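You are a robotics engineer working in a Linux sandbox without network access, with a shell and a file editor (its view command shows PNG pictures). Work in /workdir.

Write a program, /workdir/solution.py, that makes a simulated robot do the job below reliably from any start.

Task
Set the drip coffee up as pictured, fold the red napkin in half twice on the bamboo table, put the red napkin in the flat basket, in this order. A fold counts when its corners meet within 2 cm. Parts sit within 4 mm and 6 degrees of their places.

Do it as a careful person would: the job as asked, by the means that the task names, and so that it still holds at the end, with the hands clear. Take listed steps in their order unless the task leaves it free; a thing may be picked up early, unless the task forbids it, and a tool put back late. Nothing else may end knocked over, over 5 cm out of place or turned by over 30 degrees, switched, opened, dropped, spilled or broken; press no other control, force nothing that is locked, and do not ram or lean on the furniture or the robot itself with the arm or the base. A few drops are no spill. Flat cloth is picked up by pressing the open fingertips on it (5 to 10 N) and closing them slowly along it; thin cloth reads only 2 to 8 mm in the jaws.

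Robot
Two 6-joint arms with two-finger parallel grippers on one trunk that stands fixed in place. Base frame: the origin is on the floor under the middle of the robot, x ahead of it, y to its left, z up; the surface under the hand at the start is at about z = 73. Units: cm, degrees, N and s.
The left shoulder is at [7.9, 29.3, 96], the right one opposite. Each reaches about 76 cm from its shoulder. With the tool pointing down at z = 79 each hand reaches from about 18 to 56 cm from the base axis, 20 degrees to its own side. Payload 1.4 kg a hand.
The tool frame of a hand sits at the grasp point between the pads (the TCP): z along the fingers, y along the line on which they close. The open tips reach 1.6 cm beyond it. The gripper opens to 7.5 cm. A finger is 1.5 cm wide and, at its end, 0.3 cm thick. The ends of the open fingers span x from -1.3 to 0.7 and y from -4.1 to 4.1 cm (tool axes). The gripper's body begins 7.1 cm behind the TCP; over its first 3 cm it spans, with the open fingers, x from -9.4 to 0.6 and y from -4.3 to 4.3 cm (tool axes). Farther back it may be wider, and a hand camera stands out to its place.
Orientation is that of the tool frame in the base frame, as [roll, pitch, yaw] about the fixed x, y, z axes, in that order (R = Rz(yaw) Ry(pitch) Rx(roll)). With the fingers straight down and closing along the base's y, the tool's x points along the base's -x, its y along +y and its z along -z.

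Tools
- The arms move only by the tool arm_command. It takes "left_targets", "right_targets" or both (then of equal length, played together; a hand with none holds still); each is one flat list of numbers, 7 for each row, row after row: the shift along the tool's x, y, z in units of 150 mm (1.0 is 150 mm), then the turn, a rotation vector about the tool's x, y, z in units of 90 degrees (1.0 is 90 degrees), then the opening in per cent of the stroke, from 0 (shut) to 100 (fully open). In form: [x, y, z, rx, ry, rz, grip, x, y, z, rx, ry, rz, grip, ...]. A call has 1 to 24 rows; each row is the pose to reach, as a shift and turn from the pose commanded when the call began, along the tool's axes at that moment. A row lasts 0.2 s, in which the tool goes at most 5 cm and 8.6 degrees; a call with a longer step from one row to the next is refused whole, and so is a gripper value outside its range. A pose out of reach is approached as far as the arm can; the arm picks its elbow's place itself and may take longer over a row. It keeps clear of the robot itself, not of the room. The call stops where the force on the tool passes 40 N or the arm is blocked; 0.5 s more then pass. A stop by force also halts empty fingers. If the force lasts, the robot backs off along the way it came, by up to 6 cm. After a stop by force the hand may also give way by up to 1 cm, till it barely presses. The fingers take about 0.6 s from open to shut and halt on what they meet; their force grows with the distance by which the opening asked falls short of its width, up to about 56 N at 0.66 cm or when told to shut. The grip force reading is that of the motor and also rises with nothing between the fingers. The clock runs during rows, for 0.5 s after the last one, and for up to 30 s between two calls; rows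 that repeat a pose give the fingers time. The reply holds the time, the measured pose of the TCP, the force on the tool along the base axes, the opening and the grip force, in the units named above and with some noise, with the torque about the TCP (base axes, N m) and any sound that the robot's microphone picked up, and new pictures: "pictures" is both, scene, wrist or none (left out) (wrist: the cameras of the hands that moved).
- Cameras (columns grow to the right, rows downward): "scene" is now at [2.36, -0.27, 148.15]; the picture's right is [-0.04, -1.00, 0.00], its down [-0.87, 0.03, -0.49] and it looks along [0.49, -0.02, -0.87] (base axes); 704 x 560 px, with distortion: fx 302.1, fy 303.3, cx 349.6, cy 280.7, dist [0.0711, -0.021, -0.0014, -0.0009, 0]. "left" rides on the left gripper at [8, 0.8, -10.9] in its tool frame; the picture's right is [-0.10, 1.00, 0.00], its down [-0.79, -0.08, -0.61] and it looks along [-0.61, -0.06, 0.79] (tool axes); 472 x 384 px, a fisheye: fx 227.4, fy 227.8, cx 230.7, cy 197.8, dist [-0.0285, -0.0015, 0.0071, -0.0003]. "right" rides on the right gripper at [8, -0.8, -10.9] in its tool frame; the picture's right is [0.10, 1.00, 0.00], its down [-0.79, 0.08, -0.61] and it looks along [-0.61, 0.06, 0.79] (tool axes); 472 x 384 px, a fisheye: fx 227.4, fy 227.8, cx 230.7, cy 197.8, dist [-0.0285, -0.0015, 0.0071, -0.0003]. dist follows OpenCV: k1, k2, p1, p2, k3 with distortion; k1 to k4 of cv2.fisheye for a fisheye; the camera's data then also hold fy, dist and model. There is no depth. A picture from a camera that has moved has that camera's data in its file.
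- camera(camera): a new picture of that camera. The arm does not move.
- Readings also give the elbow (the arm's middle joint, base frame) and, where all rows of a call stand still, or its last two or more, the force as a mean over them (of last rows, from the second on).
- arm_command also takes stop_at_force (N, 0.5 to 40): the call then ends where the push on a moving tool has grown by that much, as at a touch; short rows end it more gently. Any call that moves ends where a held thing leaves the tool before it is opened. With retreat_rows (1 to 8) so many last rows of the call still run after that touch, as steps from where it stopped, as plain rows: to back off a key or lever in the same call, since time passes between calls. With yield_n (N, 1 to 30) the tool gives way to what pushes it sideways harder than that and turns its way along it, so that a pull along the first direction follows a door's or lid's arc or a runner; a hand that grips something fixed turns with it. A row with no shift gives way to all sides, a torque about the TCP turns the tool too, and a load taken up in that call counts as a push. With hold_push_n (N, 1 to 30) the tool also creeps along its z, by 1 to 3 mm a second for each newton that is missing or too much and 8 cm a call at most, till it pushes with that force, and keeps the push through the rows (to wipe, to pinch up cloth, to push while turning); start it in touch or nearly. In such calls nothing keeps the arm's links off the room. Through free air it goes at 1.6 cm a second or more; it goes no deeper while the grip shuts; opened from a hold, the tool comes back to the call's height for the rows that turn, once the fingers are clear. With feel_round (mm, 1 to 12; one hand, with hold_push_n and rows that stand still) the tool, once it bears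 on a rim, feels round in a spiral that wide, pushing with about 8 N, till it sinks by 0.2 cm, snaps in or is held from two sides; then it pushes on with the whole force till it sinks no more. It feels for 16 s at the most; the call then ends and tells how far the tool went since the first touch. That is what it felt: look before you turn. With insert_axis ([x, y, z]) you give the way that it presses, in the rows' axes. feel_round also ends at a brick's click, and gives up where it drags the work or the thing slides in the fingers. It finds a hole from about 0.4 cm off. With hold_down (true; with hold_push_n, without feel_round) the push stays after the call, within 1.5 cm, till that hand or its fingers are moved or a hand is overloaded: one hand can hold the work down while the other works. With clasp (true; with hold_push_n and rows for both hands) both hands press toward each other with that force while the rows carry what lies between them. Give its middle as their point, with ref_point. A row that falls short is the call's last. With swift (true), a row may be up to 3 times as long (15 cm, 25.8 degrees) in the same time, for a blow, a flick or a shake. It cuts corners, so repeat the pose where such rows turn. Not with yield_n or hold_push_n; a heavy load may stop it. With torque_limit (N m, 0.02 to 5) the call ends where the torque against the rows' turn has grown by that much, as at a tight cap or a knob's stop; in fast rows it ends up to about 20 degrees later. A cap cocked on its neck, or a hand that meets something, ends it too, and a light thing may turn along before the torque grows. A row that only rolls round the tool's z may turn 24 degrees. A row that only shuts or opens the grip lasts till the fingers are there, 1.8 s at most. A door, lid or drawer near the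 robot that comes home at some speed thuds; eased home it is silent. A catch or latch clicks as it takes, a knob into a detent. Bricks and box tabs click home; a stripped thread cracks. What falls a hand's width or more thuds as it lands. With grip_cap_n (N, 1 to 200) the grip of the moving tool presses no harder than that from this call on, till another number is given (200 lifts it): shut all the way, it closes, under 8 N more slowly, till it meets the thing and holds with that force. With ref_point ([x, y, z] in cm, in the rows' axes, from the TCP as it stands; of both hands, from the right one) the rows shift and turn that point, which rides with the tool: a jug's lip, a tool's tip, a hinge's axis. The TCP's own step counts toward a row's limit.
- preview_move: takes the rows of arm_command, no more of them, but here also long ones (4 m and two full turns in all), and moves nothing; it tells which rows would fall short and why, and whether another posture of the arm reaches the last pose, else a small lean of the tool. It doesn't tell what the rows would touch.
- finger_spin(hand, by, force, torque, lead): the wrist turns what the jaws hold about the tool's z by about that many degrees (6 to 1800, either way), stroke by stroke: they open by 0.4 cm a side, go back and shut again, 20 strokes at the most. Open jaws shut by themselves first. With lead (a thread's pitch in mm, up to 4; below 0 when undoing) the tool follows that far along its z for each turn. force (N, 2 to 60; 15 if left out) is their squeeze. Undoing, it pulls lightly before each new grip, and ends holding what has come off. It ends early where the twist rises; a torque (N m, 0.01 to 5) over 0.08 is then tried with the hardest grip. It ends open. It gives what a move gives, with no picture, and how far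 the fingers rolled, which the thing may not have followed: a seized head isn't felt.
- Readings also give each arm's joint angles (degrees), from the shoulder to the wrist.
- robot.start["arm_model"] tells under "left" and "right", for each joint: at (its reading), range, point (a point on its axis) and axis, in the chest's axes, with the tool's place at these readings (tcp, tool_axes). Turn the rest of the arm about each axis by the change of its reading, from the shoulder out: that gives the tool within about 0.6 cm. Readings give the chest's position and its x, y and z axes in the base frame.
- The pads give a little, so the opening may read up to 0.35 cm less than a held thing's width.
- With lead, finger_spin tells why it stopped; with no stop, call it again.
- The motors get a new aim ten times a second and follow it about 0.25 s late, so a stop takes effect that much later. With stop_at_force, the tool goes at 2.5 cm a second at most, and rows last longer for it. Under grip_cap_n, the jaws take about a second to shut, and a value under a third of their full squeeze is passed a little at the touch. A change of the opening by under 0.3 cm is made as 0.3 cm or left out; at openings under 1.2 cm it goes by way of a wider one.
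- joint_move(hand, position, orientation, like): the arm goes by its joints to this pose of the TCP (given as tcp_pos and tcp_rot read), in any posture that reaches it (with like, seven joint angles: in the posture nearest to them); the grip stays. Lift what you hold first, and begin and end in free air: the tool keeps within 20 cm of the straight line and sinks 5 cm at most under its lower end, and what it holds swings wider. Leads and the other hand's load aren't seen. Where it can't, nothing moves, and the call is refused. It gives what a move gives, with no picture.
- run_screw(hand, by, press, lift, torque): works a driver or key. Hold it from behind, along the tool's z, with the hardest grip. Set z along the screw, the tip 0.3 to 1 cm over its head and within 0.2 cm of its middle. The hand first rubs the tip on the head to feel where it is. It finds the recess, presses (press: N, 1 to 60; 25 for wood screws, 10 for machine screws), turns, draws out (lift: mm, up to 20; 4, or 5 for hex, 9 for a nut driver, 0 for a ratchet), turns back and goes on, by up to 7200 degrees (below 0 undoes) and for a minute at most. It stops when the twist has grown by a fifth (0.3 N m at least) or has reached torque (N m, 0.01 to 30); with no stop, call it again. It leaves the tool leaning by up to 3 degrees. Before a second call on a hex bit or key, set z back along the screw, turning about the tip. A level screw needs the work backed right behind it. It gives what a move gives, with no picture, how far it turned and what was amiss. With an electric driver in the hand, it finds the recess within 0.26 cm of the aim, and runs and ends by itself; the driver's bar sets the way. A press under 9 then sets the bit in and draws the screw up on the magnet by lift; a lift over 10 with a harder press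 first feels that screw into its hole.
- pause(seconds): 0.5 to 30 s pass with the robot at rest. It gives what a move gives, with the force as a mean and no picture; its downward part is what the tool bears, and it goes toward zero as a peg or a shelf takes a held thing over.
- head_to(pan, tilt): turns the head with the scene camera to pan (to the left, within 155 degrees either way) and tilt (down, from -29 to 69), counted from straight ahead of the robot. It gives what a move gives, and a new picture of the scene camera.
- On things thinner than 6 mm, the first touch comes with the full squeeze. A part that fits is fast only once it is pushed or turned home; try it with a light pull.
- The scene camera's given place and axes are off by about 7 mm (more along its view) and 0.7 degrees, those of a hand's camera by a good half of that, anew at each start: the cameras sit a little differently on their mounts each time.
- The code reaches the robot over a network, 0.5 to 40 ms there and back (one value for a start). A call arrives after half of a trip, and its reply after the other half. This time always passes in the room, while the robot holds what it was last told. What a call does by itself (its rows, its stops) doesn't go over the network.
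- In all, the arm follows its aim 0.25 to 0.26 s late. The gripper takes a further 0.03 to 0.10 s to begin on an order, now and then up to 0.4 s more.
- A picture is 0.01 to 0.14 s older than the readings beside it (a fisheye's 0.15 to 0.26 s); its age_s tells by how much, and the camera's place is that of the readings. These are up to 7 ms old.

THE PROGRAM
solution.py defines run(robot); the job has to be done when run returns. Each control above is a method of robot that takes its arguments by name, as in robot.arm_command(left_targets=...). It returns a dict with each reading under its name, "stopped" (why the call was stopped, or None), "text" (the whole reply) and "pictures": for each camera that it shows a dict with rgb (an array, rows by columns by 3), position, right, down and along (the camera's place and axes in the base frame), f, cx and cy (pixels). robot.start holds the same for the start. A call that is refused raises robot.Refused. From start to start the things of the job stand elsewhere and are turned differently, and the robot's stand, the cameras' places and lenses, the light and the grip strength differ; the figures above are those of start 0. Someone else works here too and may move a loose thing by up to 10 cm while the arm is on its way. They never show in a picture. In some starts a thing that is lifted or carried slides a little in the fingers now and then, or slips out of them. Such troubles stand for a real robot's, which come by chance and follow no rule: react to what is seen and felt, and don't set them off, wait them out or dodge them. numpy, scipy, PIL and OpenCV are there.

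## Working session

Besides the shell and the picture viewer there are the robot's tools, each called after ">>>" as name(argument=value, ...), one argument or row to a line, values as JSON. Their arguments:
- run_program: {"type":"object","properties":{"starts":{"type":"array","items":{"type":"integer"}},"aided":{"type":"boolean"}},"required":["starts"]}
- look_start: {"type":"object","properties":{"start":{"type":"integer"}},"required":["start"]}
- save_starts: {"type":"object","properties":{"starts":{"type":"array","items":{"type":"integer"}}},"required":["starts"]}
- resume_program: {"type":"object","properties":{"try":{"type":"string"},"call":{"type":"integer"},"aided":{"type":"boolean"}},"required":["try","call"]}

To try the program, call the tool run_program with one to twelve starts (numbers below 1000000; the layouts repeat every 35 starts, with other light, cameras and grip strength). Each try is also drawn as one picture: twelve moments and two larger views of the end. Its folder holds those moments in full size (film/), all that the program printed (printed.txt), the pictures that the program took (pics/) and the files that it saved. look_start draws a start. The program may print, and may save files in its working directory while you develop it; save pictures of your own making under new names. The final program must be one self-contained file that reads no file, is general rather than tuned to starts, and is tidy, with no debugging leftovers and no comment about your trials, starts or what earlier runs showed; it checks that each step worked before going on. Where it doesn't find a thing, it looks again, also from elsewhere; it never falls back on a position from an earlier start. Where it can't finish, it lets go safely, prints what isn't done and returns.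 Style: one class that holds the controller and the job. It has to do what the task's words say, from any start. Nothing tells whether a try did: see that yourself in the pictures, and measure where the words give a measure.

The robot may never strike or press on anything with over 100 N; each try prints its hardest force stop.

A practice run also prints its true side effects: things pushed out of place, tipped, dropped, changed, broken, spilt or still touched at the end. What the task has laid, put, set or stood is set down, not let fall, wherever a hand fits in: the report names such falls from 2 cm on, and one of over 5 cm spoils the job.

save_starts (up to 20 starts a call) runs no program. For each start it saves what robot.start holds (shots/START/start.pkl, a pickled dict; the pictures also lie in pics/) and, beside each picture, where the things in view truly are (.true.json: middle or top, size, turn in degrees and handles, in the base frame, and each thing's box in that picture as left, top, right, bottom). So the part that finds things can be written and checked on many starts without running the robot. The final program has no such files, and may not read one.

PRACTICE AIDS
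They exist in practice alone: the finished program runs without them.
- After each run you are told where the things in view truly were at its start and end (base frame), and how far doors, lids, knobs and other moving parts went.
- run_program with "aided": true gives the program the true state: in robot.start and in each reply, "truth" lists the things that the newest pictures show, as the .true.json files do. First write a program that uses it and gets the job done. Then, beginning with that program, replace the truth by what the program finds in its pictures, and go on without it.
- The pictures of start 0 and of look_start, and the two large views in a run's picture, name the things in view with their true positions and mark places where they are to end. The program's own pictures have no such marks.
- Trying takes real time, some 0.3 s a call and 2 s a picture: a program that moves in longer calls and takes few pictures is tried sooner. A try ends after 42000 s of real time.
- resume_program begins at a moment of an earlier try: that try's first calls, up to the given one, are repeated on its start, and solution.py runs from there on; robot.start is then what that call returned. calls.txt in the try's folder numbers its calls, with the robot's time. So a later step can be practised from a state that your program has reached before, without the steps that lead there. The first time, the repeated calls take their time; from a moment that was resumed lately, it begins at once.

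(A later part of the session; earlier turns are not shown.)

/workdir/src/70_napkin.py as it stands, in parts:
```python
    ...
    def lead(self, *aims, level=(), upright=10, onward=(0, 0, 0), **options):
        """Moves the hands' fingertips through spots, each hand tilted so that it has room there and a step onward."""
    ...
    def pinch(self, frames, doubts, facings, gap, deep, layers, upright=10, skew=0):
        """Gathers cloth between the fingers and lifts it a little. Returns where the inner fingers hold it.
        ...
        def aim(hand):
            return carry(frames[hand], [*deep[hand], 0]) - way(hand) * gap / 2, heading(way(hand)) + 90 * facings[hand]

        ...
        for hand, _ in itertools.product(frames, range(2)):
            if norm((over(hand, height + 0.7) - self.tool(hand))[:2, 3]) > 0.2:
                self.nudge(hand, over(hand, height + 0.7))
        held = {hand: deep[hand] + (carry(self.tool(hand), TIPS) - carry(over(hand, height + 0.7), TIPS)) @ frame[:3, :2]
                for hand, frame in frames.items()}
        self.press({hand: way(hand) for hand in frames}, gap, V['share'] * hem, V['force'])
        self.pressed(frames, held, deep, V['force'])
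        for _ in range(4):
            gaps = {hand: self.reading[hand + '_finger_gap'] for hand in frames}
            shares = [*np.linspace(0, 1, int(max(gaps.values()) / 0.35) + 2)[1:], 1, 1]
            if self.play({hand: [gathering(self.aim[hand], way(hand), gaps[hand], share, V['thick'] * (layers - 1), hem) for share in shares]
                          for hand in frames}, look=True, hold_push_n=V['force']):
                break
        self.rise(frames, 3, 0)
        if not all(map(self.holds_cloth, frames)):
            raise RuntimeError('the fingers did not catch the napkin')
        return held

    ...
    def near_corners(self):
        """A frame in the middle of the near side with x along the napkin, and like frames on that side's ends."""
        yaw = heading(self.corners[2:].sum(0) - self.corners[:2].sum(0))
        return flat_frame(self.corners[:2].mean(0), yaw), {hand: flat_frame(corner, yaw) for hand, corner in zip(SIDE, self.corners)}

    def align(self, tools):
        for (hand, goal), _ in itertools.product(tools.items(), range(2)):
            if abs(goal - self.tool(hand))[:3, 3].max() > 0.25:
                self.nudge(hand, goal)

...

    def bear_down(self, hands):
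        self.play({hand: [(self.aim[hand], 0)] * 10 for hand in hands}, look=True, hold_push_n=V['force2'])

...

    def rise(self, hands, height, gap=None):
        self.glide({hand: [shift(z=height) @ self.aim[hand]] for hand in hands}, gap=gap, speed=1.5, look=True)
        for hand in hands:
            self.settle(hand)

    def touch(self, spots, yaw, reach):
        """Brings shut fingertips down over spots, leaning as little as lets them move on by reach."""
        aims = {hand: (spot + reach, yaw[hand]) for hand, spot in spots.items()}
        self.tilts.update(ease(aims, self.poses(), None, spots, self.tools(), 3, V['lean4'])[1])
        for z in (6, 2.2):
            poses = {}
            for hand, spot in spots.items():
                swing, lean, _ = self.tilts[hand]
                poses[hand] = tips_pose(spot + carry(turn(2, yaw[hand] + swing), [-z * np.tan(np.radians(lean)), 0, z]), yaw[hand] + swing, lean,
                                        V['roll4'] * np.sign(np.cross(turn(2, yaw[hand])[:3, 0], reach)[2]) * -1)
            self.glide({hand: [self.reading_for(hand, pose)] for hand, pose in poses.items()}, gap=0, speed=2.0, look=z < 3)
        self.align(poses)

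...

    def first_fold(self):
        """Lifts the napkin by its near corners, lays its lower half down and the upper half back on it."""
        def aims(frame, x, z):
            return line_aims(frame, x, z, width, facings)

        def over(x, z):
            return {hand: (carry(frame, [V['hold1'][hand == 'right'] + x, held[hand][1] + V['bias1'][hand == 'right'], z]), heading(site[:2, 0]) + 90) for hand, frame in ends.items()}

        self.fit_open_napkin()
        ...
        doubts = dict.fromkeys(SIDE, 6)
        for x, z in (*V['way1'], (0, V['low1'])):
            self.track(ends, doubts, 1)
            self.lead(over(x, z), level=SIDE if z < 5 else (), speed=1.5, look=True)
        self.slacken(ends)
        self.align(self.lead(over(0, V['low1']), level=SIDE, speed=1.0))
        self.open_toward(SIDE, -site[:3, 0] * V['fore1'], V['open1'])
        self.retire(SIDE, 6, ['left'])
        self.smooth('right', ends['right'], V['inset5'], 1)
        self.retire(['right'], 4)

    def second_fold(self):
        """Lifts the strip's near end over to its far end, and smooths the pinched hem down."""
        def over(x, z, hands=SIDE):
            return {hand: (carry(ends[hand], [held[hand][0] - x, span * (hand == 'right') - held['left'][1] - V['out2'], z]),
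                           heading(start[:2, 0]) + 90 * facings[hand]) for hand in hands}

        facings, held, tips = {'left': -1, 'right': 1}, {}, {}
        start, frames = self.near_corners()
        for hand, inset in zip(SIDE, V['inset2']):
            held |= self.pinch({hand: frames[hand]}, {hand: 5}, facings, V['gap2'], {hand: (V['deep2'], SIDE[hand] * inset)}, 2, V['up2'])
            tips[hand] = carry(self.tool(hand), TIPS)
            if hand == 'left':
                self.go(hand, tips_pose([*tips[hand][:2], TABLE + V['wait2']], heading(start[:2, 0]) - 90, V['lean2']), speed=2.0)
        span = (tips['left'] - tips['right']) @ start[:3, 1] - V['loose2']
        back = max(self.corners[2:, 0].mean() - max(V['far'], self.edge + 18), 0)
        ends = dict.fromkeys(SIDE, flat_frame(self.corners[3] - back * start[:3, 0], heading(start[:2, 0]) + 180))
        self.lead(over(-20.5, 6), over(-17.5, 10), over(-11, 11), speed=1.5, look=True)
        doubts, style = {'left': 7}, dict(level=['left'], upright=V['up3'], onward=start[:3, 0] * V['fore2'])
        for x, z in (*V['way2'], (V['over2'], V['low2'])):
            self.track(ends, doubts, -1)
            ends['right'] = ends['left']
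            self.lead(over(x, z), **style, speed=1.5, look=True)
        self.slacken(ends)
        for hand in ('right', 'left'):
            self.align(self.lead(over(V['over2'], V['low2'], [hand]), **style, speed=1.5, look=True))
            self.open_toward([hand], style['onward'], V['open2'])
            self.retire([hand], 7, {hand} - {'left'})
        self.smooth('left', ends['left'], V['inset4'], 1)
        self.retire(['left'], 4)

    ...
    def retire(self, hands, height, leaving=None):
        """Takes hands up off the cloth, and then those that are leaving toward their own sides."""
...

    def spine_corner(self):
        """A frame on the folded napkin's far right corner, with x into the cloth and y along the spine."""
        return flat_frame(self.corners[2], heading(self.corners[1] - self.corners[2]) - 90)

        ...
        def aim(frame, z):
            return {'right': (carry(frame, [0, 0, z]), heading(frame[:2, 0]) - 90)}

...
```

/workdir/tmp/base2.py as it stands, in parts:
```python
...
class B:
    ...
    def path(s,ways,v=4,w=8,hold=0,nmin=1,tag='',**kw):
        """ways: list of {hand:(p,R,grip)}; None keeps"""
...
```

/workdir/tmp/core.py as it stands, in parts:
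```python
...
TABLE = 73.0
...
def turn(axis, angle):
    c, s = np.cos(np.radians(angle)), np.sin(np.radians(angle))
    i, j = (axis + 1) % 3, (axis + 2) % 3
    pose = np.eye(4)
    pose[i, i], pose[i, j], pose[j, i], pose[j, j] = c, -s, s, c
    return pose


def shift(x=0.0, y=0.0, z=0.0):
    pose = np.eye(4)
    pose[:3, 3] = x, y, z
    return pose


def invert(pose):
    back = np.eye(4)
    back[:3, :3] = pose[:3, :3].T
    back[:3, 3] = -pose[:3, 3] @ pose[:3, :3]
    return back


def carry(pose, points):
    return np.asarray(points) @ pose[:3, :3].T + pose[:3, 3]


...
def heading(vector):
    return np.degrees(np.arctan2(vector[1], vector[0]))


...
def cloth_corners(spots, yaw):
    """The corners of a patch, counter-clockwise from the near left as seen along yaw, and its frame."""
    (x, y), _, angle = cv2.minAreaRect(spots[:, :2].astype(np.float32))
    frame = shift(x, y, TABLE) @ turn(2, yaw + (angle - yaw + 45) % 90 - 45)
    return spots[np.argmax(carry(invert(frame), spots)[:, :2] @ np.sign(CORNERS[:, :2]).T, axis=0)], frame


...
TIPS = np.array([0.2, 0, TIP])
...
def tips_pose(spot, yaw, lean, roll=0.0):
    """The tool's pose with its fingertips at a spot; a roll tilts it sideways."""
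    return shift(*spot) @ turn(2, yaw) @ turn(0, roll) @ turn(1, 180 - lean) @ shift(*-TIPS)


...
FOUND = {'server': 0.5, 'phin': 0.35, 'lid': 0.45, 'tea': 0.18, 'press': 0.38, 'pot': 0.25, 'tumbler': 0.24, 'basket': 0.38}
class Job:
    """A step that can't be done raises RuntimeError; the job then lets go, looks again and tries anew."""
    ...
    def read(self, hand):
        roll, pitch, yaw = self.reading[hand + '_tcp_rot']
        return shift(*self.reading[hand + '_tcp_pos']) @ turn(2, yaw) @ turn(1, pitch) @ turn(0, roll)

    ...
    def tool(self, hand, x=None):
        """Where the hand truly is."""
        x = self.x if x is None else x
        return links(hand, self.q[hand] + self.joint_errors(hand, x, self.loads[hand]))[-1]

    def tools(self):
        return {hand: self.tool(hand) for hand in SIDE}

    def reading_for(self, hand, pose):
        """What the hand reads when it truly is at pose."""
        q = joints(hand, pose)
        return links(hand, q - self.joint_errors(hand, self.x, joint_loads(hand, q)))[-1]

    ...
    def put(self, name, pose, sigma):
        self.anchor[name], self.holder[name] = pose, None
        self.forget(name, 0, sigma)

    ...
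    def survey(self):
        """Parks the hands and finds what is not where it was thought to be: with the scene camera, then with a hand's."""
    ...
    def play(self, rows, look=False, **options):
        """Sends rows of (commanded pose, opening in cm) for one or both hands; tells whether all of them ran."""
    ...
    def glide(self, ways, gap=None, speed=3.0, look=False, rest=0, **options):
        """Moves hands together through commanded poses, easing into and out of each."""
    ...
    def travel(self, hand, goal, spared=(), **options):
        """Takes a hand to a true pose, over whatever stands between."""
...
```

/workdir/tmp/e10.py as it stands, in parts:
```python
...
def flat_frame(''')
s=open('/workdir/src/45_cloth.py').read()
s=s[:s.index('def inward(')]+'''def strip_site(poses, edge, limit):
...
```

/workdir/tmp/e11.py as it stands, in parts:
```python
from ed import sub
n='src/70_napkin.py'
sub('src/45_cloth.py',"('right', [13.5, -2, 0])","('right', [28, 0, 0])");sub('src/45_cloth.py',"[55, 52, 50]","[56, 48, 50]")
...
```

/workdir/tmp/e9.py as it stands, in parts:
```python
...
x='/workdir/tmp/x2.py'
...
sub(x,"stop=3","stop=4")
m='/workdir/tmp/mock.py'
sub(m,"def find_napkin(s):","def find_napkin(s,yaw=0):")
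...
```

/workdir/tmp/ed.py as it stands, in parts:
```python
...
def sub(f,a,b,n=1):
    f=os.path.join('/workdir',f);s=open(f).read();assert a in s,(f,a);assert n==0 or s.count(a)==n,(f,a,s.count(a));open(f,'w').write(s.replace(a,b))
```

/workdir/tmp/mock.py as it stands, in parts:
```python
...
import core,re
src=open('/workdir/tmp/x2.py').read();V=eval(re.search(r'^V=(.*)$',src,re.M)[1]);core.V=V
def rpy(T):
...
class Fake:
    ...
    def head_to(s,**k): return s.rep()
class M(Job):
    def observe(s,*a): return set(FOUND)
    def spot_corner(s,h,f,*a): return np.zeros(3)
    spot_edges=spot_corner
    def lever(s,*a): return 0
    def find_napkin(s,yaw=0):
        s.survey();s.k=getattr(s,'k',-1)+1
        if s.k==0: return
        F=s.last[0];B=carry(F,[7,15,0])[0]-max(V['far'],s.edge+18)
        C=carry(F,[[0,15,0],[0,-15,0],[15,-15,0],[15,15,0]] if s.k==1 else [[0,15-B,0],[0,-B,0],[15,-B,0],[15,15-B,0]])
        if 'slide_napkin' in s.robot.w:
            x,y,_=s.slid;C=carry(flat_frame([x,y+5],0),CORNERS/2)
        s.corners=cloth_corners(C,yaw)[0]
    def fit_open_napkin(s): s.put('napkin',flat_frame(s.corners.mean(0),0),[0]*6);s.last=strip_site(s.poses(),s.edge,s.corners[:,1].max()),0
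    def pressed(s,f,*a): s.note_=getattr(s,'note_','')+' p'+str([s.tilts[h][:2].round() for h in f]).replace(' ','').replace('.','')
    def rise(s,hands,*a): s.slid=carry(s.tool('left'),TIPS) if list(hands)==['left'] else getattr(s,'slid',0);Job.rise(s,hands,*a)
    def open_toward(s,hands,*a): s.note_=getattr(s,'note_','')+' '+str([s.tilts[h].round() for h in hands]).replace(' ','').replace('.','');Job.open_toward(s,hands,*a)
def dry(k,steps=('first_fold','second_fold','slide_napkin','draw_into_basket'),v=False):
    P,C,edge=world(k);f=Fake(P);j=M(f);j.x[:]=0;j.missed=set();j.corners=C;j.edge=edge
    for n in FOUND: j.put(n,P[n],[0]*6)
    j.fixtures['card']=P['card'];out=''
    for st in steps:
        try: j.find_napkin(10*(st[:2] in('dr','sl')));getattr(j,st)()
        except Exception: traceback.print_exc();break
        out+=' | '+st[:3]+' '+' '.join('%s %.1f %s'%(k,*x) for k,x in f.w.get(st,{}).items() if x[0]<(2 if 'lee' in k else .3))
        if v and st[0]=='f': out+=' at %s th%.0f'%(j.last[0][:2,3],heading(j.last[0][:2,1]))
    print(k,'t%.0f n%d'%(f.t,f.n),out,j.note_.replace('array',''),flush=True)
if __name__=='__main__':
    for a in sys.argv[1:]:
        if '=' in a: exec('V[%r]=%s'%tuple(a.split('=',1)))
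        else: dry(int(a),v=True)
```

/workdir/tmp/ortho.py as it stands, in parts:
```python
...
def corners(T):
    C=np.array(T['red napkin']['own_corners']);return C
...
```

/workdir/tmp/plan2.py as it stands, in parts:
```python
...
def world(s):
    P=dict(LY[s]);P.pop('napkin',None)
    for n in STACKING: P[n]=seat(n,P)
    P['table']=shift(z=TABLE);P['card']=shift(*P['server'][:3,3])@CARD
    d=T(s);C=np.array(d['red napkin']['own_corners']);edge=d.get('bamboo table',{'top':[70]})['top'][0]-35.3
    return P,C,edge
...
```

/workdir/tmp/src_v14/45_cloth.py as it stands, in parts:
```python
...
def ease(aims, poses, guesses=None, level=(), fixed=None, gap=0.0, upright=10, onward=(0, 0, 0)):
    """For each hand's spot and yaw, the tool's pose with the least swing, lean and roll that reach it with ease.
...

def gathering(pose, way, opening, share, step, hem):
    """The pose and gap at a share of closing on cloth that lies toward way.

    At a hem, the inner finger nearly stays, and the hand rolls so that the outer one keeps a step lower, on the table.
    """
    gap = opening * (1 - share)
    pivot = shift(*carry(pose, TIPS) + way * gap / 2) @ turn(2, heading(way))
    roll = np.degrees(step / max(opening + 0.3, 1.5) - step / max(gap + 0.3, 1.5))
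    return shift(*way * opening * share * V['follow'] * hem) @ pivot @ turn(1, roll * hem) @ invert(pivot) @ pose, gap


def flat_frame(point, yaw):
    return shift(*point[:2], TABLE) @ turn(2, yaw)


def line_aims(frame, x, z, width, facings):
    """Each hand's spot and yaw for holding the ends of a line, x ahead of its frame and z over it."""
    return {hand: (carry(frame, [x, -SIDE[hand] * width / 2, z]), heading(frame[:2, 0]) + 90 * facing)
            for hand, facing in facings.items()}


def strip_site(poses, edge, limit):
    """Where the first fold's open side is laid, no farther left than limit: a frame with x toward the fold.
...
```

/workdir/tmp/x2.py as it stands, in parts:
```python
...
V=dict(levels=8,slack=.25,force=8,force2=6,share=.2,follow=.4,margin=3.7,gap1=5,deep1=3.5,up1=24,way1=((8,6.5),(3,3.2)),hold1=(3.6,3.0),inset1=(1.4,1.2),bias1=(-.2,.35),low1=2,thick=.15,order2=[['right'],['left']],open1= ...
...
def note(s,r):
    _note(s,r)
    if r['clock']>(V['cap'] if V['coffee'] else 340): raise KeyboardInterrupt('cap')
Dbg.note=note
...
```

```bash
cd /workdir/tmp; cat > /tmp/e.py <<'E'
import sys;sys.path.insert(0,'/workdir/tmp')
from ed import sub
f='src/70_napkin.py'
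s=open('/workdir/'+f).read()
a=s.index('    def touch(');b=s.index('    def first_fold(')
s=s[:a]+'''    def touch(self, aims, onward, gap=0.0, roll=0.0):
        """Presses fingertips on the cloth at spots, the hands leaning as little as lets them move onward."""
        ends = {hand: (spot + onward, yaw) for hand, (spot, yaw) in aims.items()}
        self.tilts.update(ease(ends, self.poses(), None, aims, self.tools(), 3, V['lean4'])[1])
        for z in (6, 2.2):
            poses = {}
            for hand, (spot, yaw) in aims.items():
                swing, lean, _ = self.tilts[hand]
                poses[hand] = tips_pose(spot + carry(turn(2, yaw + swing), [-z * np.tan(np.radians(lean)), 0, z]), yaw + swing, lean, roll)
            self.glide({hand: [self.reading_for(hand, pose)] for hand, pose in poses.items()}, gap=gap, speed=2.0, look=z < 3)
        self.align(poses)
        self.play({hand: [(self.aim[hand], gap)] * 10 for hand in aims}, look=True, hold_push_n=V['force2'])

    def smooth(self, hand, corner, inset):
        """Strokes a creased hem flat toward a corner, a frame with x into the cloth.

        One finger holds the cloth down while the other, a little higher, opens over the hem.
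        """
        way, start, lift = corner[:3, 0], V['gap4'], V['lift4']
        spot = carry(corner, [V['behind'] - start / 2, inset, 0])
        self.touch({hand: (spot, heading(way) + 90)}, -3 * way, start, np.degrees(lift / (start + 0.3)))
        gaps = np.minimum(np.arange(start + 0.4, V['behind'] + V['past'] + 0.8, 0.4), V['behind'] + V['past'])
        self.play({hand: [gathering(self.aim[hand], way, start, gap, -lift, V['follow4']) for gap in gaps]}, look=True, hold_push_n=V['force2'])

    def slide(self, aims, way):
        """Presses shut fingers on the napkin and draws it over the table."""
        self.touch(aims, way)
        self.glide({hand: [shift(*way) @ self.aim[hand]] for hand in aims}, speed=0.8, hold_push_n=V['force2'])
        self.rise(aims, 8)
        self.corners += way

    def draw_back(self):
        """Slides the open napkin away from the table's edge and the trunk until there is room to pinch its near hem."""
        start, facings = self.near_corners()[0], {'left': -0.5, 'right': 0.5}
        way = start[:3, 0] * (max(self.edge + V['room1'], V['near1']) - self.corners[:2, 0].min())
        if way[0] > 1.5:
            self.anchor.pop('napkin', None)
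            for hand, (spot, yaw) in line_aims(start, 11, 12, 26, facings).items():
                self.travel(hand, tips_pose(spot, yaw, 10), gap=0)
            self.slide(line_aims(start, 13, 0, 22, facings), way)

'''+s[b:]
a=s.index('    def bear_down(');b=s.index('    def rise(')
s=s[:a]+s[b:]
a=s.index('    def spine_corner(')
s=s[:a]
open('/workdir/'+f,'w').write(s)
sub(f,"self.smooth('right', ends['right'], V['inset5'], 1)\n        self.retire(['right'], 4)","self.smooth('right', ends['right'], V['inset5'])\n        self.retire(['right'], 8)")
sub(f,"self.smooth('left', ends['left'], V['inset4'], 1)\n        self.retire(['left'], 4)","self.smooth('left', ends['left'], V['inset4'])\n        self.retire(['left'], 8)")
sub(f,'''            gaps = {hand: self.reading[hand + '_finger_gap'] for hand in frames}
            shares = [*np.linspace(0, 1, int(max(gaps.values()) / 0.35) + 2)[1:], 1, 1]
            if self.play({hand: [gathering(self.aim[hand], way(hand), gaps[hand], share, V['thick'] * (layers - 1), hem) for share in shares]
                          for hand in frames}, look=True, hold_push_n=V['force']):''','''            gaps = {hand: self.reading[hand + '_finger_gap'] for hand in frames}
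            shares = [*np.linspace(1, 0, int(max(gaps.values()) / 0.35) + 2)[1:], 0, 0]
            if self.play({hand: [gathering(self.aim[hand], way(hand), gaps[hand], gaps[hand] * share, V['thick'] * (layers - 1) * hem, V['follow'] * hem)
                                 for share in shares] for hand in frames}, look=True, hold_push_n=V['force']):''')
s=open('/workdir/src/45_cloth.py').read()
a=s.index('def gathering(');b=s.index('def flat_frame')
s=s[:a]+'''def gathering(pose, way, start, gap, step, follow):
    """The pose and gap of a hand that has gone from one gap to another on cloth that lies toward way.

    It follows by a share of the change, so that the inner finger stays, and rolls to keep the outer one a step lower.
    """
    pivot = shift(*carry(pose, TIPS) + way * gap / 2) @ turn(2, heading(way))
    roll = np.degrees(step / max(start + 0.3, 1.5) - step / max(gap + 0.3, 1.5))
    return shift(*way * (start - gap) * follow) @ pivot @ turn(1, roll) @ invert(pivot) @ pose, gap


'''+s[b:]
open('/workdir/src/45_cloth.py','w').write(s)
s=open('/workdir/tmp/x2.py').read()
import re
s=re.sub(r'^V=.*$',"V=dict(levels=8,slack=.25,force=8,force2=6,share=.2,follow=.4,margin=3.7,room1=3,near1=27,gap1=5,deep1=3.5,up1=24,way1=((8,6.5),(3,3.2)),hold1=(3.6,3.6),inset1=(1.4,1.2),bias1=(-.4,.35),low1=2,thick=.15,open1=3,fore1=.9,inset5=2.0,up2=13,up3=22,wait2=1.3,lean2=44,out2=0,loose2=.3,gap2=5,deep2=3.3,inset2=(2.0,1.2),far=47,over2=-.4,low2=1.6,way2=((-7,6.5),(-3,2.6)),open2=3,fore2=3.2,behind=6.9,past=.5,gap4=1.3,lift4=.2,follow4=.55,inset4=1.0,lean4=4,deep3=3,gap3=7.4,tests='',coffee=0,cap=840)",s,flags=re.M)
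s=s.replace("else 340","else 330")
open('/workdir/tmp/x2.py','w').write(s)
E
python3 /tmp/e.py; cat > x4.py <<'E'

# carry tests on the free table
def trial(s,kind,hand='left'):
    h=heading(s.corners[2:].sum(0)-s.corners[:2].sum(0));gap=V['gap3'];c=V['deep3']/2**.5;e=gap/2/2**.5
    if kind=='o': F,deep,skew,facing,out=flat_frame(s.corners[3],h-90),(c+e,-c+e),45,1,h+45
    if kind=='c': F,deep,skew,facing,out=flat_frame(s.corners[1],h+90),(c+e,-c+e),45,-1,h-135
    if kind=='s': F,deep,skew,facing,out,gap=flat_frame(s.corners[0],h),(V['deep5'],-V['inset6']),0,-1,h+180,V['deep5']+1.7
    s.P('@ TEST',kind);s.pinch({hand:F},{hand:5},{hand:facing},gap,{hand:deep},4,10,skew)
    p=carry(s.tool(hand),TIPS)*[1,1,0]+[0,0,TABLE];d=turn(2,out)[:3,0];yaw=heading(-s.tool(hand)[:2,0])
    s.lead({hand:(p+2*d+[0,0,3.5],yaw)},{hand:(p+6*d+[0,0,6],yaw)},speed=1.5,look=True)
    s.lead({hand:(p+11*d+[0,0,1.8],yaw)},level=[hand],speed=1.5,look=True)
    s.open_toward([hand],np.zeros(3),4.0);s.rise([hand],7);s.find_napkin(h)
def push(s,way):
    s.P('@ TEST slide');m=s.corners.mean(0)+3*np.array(way)/norm(way);m[2]=TABLE
    s.travel('left',tips_pose(m+[0,0,10],0,8),gap=0);s.slide({'left':(m,0)},np.array(way,float))
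def stow(s):
    for k in V['tests']:
        if k=='L': push(s,[5,8,0])
        elif k=='F': push(s,[8,0,0])
        else: trial(s,k)
Job.stow=stow;Job.trial=trial
V.setdefault('deep5',3.5);V.setdefault('inset6',6)
E
cat > vars.py <<'E'

A=dict(tests='oc');B=dict(tests='Lco',inset2=(2.8,1.2));C=dict(tests='FsLc',lift4=.1,deep3=3.8)
VARS={805:A,806:B,807:C,808:A,811:B,812:C,814:A,821:B,826:C,831:A,834:B,838:C}
E
sed -n 1,200p mock.py | grep -n "def find_napkin" ; python3 - <<'E'
s=open('/workdir/tmp/mock.py').read()
a=s.index("class M(Job)");b=s.index("if __name__")
s=s[:a]+'''class M(Job):
    def P(s,*a): pass
    def observe(s,*a): return set(FOUND)
    def spot_corner(s,h,f,*a): return np.zeros(3)
    spot_edges=spot_corner
    def lever(s,*a): return 0
    def find_napkin(s,yaw=0):
        s.survey();s.k=getattr(s,'k',-1)+1
        if s.k in(1,2):
            F=s.last[0];B=carry(F,[7,15,0])[0]-max(V['far'],s.edge+18)
            C=carry(F,[[0,15,0],[0,-15,0],[15,-15,0],[15,15,0]] if s.k==1 else [[0,15-B,0],[0,-B,0],[15,-B,0],[15,15-B,0]])
            s.corners=cloth_corners(C,yaw)[0]
        return np.array([15,15])
    def draw_back(s): Job.draw_back(s);s.last=strip_site(s.poses(),s.edge,s.corners[:,1].max()),0
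    def fit_open_napkin(s): s.put('napkin',flat_frame(s.corners.mean(0),0),[0]*6)
    def say(s,t,hands): s.note_=getattr(s,'note_','')+' '+t+str([s.tilts[h].round() for h in hands]).replace(' ','').replace('.','')
    def pressed(s,f,*a): s.say('p',f);s.at=carry(s.tool(list(f)[0]),TIPS)
    def touch(s,aims,*a): Job.touch(s,aims,*a);s.say('t',aims)
    def open_toward(s,hands,*a):
        s.say('',hands);Job.open_toward(s,hands,*a)
        if s.k>=2: s.corners=s.corners+(carry(s.tool(list(hands)[0]),TIPS)-s.at)*[1,1,0]
def dry(k,steps=('first_fold','second_fold','stow'),v=False):
    P,C,edge=world(k);f=Fake(P);j=M(f);j.x[:]=0;j.missed=set();j.corners=C;j.edge=edge
    for n in FOUND: j.put(n,P[n],[0]*6)
    j.fixtures['card']=P['card'];out=''
    for st in steps:
        try: j.find_napkin(10*(st=='stow'));getattr(j,V.get(st,st))()
        except Exception: traceback.print_exc();break
        st=V.get(st,st);out+=' | '+st[:3]+' '+' '.join('%s %.1f %s'%(k,*x) for k,x in f.w.get(st,{}).items() if x[0]<(2 if 'lee' in k else .3))
        if v and st[0]=='f': out+=' at %s th%.0f'%(j.last[0][:2,3],heading(j.last[0][:2,1]))
    print(k,'t%.0f n%d'%(f.t,f.n),out,j.note_.replace('array','').replace('(','').replace(')',''),flush=True)
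'''+s[b:].replace("        else: dry","        elif a.endswith('.py'): exec(open(a).read())\n        else: dry")
open('/workdir/tmp/mock.py','w').write(s)
E
cd ..; ./build.sh dbg vars x2 x4; cd tmp; (python3 mock.py x4.py "tests='oc'" 0 3 9 26 "tests='FsLc'" 2 7 > m1.txt 2>&1 &  python3 mock.py x4.py "tests='Lco'" 1 6 16 29 "tests='FsLc'" 21 33 > m2.txt 2>&1; wait); cat m1.txt m2.txt
```

```text
38:    def find_napkin(s,yaw=0):
0 t187 n88  | fir rlee 1.7 retire>rise at [43. 24.] th10 | sec  | sto   p[[0,21,0],[0,21,0]] [[-7,26,0],[21,18,0]] t[[14,20,0]] p[[0,13,0]] p[[0,13,0]] [[-12,36,-7]] [[-0,22,0]] t[[0,4,0]] p[[-0,10,0]] [[-0,10,0]] p[[-0,10,0]] [[-0,10,0]]
3 t187 n89  | fir  at [48. 15.] th10 | sec  | sto   p[[0,20,0],[0,20,0]] [[-8,27,-0],[5,19,0]] t[[-0,5,0]] p[[0,13,0]] p[[0,13,0]] [[0,31,-0]] [[0,22,0]] t[[0,4,0]] p[[-0,10,0]] [[-0,10,0]] p[[-0,10,0]] [[-0,10,0]]
9 t186 n89  | fir  at [53. 13.] th10 | sec  | sto   p[[0,21,0],[0,21,0]] [[-20,38,0],[8,30,0]] t[[-0,10,0]] p[[0,13,0]] p[[0,13,0]] [[0,31,-4]] [[0,22,0]] t[[0,4,0]] p[[-0,10,0]] [[-1,13,0]] p[[-0,10,0]] [[-0,10,0]]
26 t199 n96  | fir room -0.1 retire>lead at [43. 11.] th10 | sec  | sto   t[[2,7,-0],[-2,7,0]] p[[-0,16,0],[-0,16,0]] [[-12,19,0],[4,7,0]] t[[0,4,0]] p[[0,13,0]] p[[0,13,0]] [[-12,35,-6]] [[-0,22,0]] t[[0,4,0]] p[[-0,10,0]] [[-0,10,0]] p[[-0,10,0]] [[-0,10,0]]
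2 t222 n109  | fir rlee -6.1 draw_back>draw_back>travel at [48. 24.] th10 | sec  | sto   t[[0,4,0],[1,23,0]] p[[0,24,0],[0,24,0]] [[-8,30,-0],[16,24,0]] t[[12,26,0]] p[[0,13,0]] p[[0,13,0]] [[-1,31,-6]] [[-0,22,0]] t[[0,4,0]] t[[0,4,0]] p[[-0,10,0]] [[-0,10,0]] t[[0,4,0]] p[[-0,10,0]] [[-0,10,0]]
7 t223 n110  | fir room -1.3 retire>lead at [41. 10.] th10 | sec  | sto   t[[2,7,0],[-2,7,0]] p[[-0,11,0],[-0,11,0]] [[-13,15,0],[6,2,0]] t[[1,-4,0]] p[[1,12,0]] p[[0,13,0]] [[-27,41,-7]] [[0,22,0]] t[[0,4,0]] t[[-1,14,0]] p[[-0,10,0]] [[-0,10,0]] t[[0,4,0]] p[[-0,10,0]] [[-0,10,0]]
1 t198 n95  | fir llee -0.1 pinch>travel at [48. 15.] th10 | sec  | sto   p[[0,21,0],[-5,25,0]] [[-8,27,0],[5,19,0]] t[[-0,5,0]] p[[0,13,0]] p[[0,13,0]] [[0,31,-0]] [[0,22,0]] t[[0,4,0]] t[[0,4,0]] p[[-0,10,0]] [[-0,10,0]] p[[-0,10,0]] [[-0,10,0]]
6 t198 n97  | fir room 0.1 retire>lead at [43. 10.] th10 | sec  | sto   p[[0,14,0],[0,14,0]] [[-13,20,0],[5,8,0]] t[[0,4,0]] p[[0,13,0]] p[[0,13,0]] [[-8,34,-5]] [[-0,22,0]] t[[0,4,0]] t[[0,4,0]] p[[-0,10,0]] [[-0,10,0]] p[[-0,10,0]] [[-0,10,0]]
16 t198 n95  | fir  at [53. 13.] th10 | sec  | sto   p[[0,21,0],[0,21,0]] [[-20,38,0],[8,30,0]] t[[-0,10,0]] p[[0,13,0]] p[[0,13,0]] [[-0,31,-4]] [[0,22,0]] t[[0,4,0]] t[[0,5,0]] p[[-0,10,0]] [[-0,10,0]] p[[-0,10,0]] [[-0,10,0]]
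29 t213 n102  | fir room -2.5 retire>lead at [41. 12.] th10 | sec  | sto   t[[2,7,-0],[-2,7,0]] p[[0,10,0],[0,10,0]] [[-0,13,0],[-6,0,0]] t[[1,-4,0]] p[[1,12,0]] p[[0,13,0]] [[-28,42,-11]] [[0,22,0]] t[[0,4,0]] t[[0,4,0]] p[[-0,10,0]] [[-0,10,0]] p[[-0,10,0]] [[-0,10,0]]
21 t209 n102  | fir  at [48. 15.] th10 | sec  | sto   p[[-0,20,0],[-0,20,0]] [[-8,27,0],[5,19,0]] t[[-0,5,0]] p[[0,13,0]] p[[0,13,0]] [[-0,31,-0]] [[-0,22,0]] t[[0,4,0]] t[[-0,11,0]] p[[-0,10,0]] [[-0,10,0]] t[[0,4,0]] p[[-0,10,0]] [[-0,10,0]]
33 t209 n104  | fir room 0.1 retire>lead at [43. 10.] th10 | sec  | sto   p[[-0,14,0],[-0,14,0]] [[-13,20,0],[5,8,0]] t[[0,4,0]] p[[0,13,0]] p[[0,13,0]] [[0,31,0]] [[0,22,0]] t[[0,4,0]] t[[0,15,0]] p[[-0,10,0]] [[-0,10,0]] t[[0,4,0]] p[[-0,10,0]] [[-0,10,0]]
```

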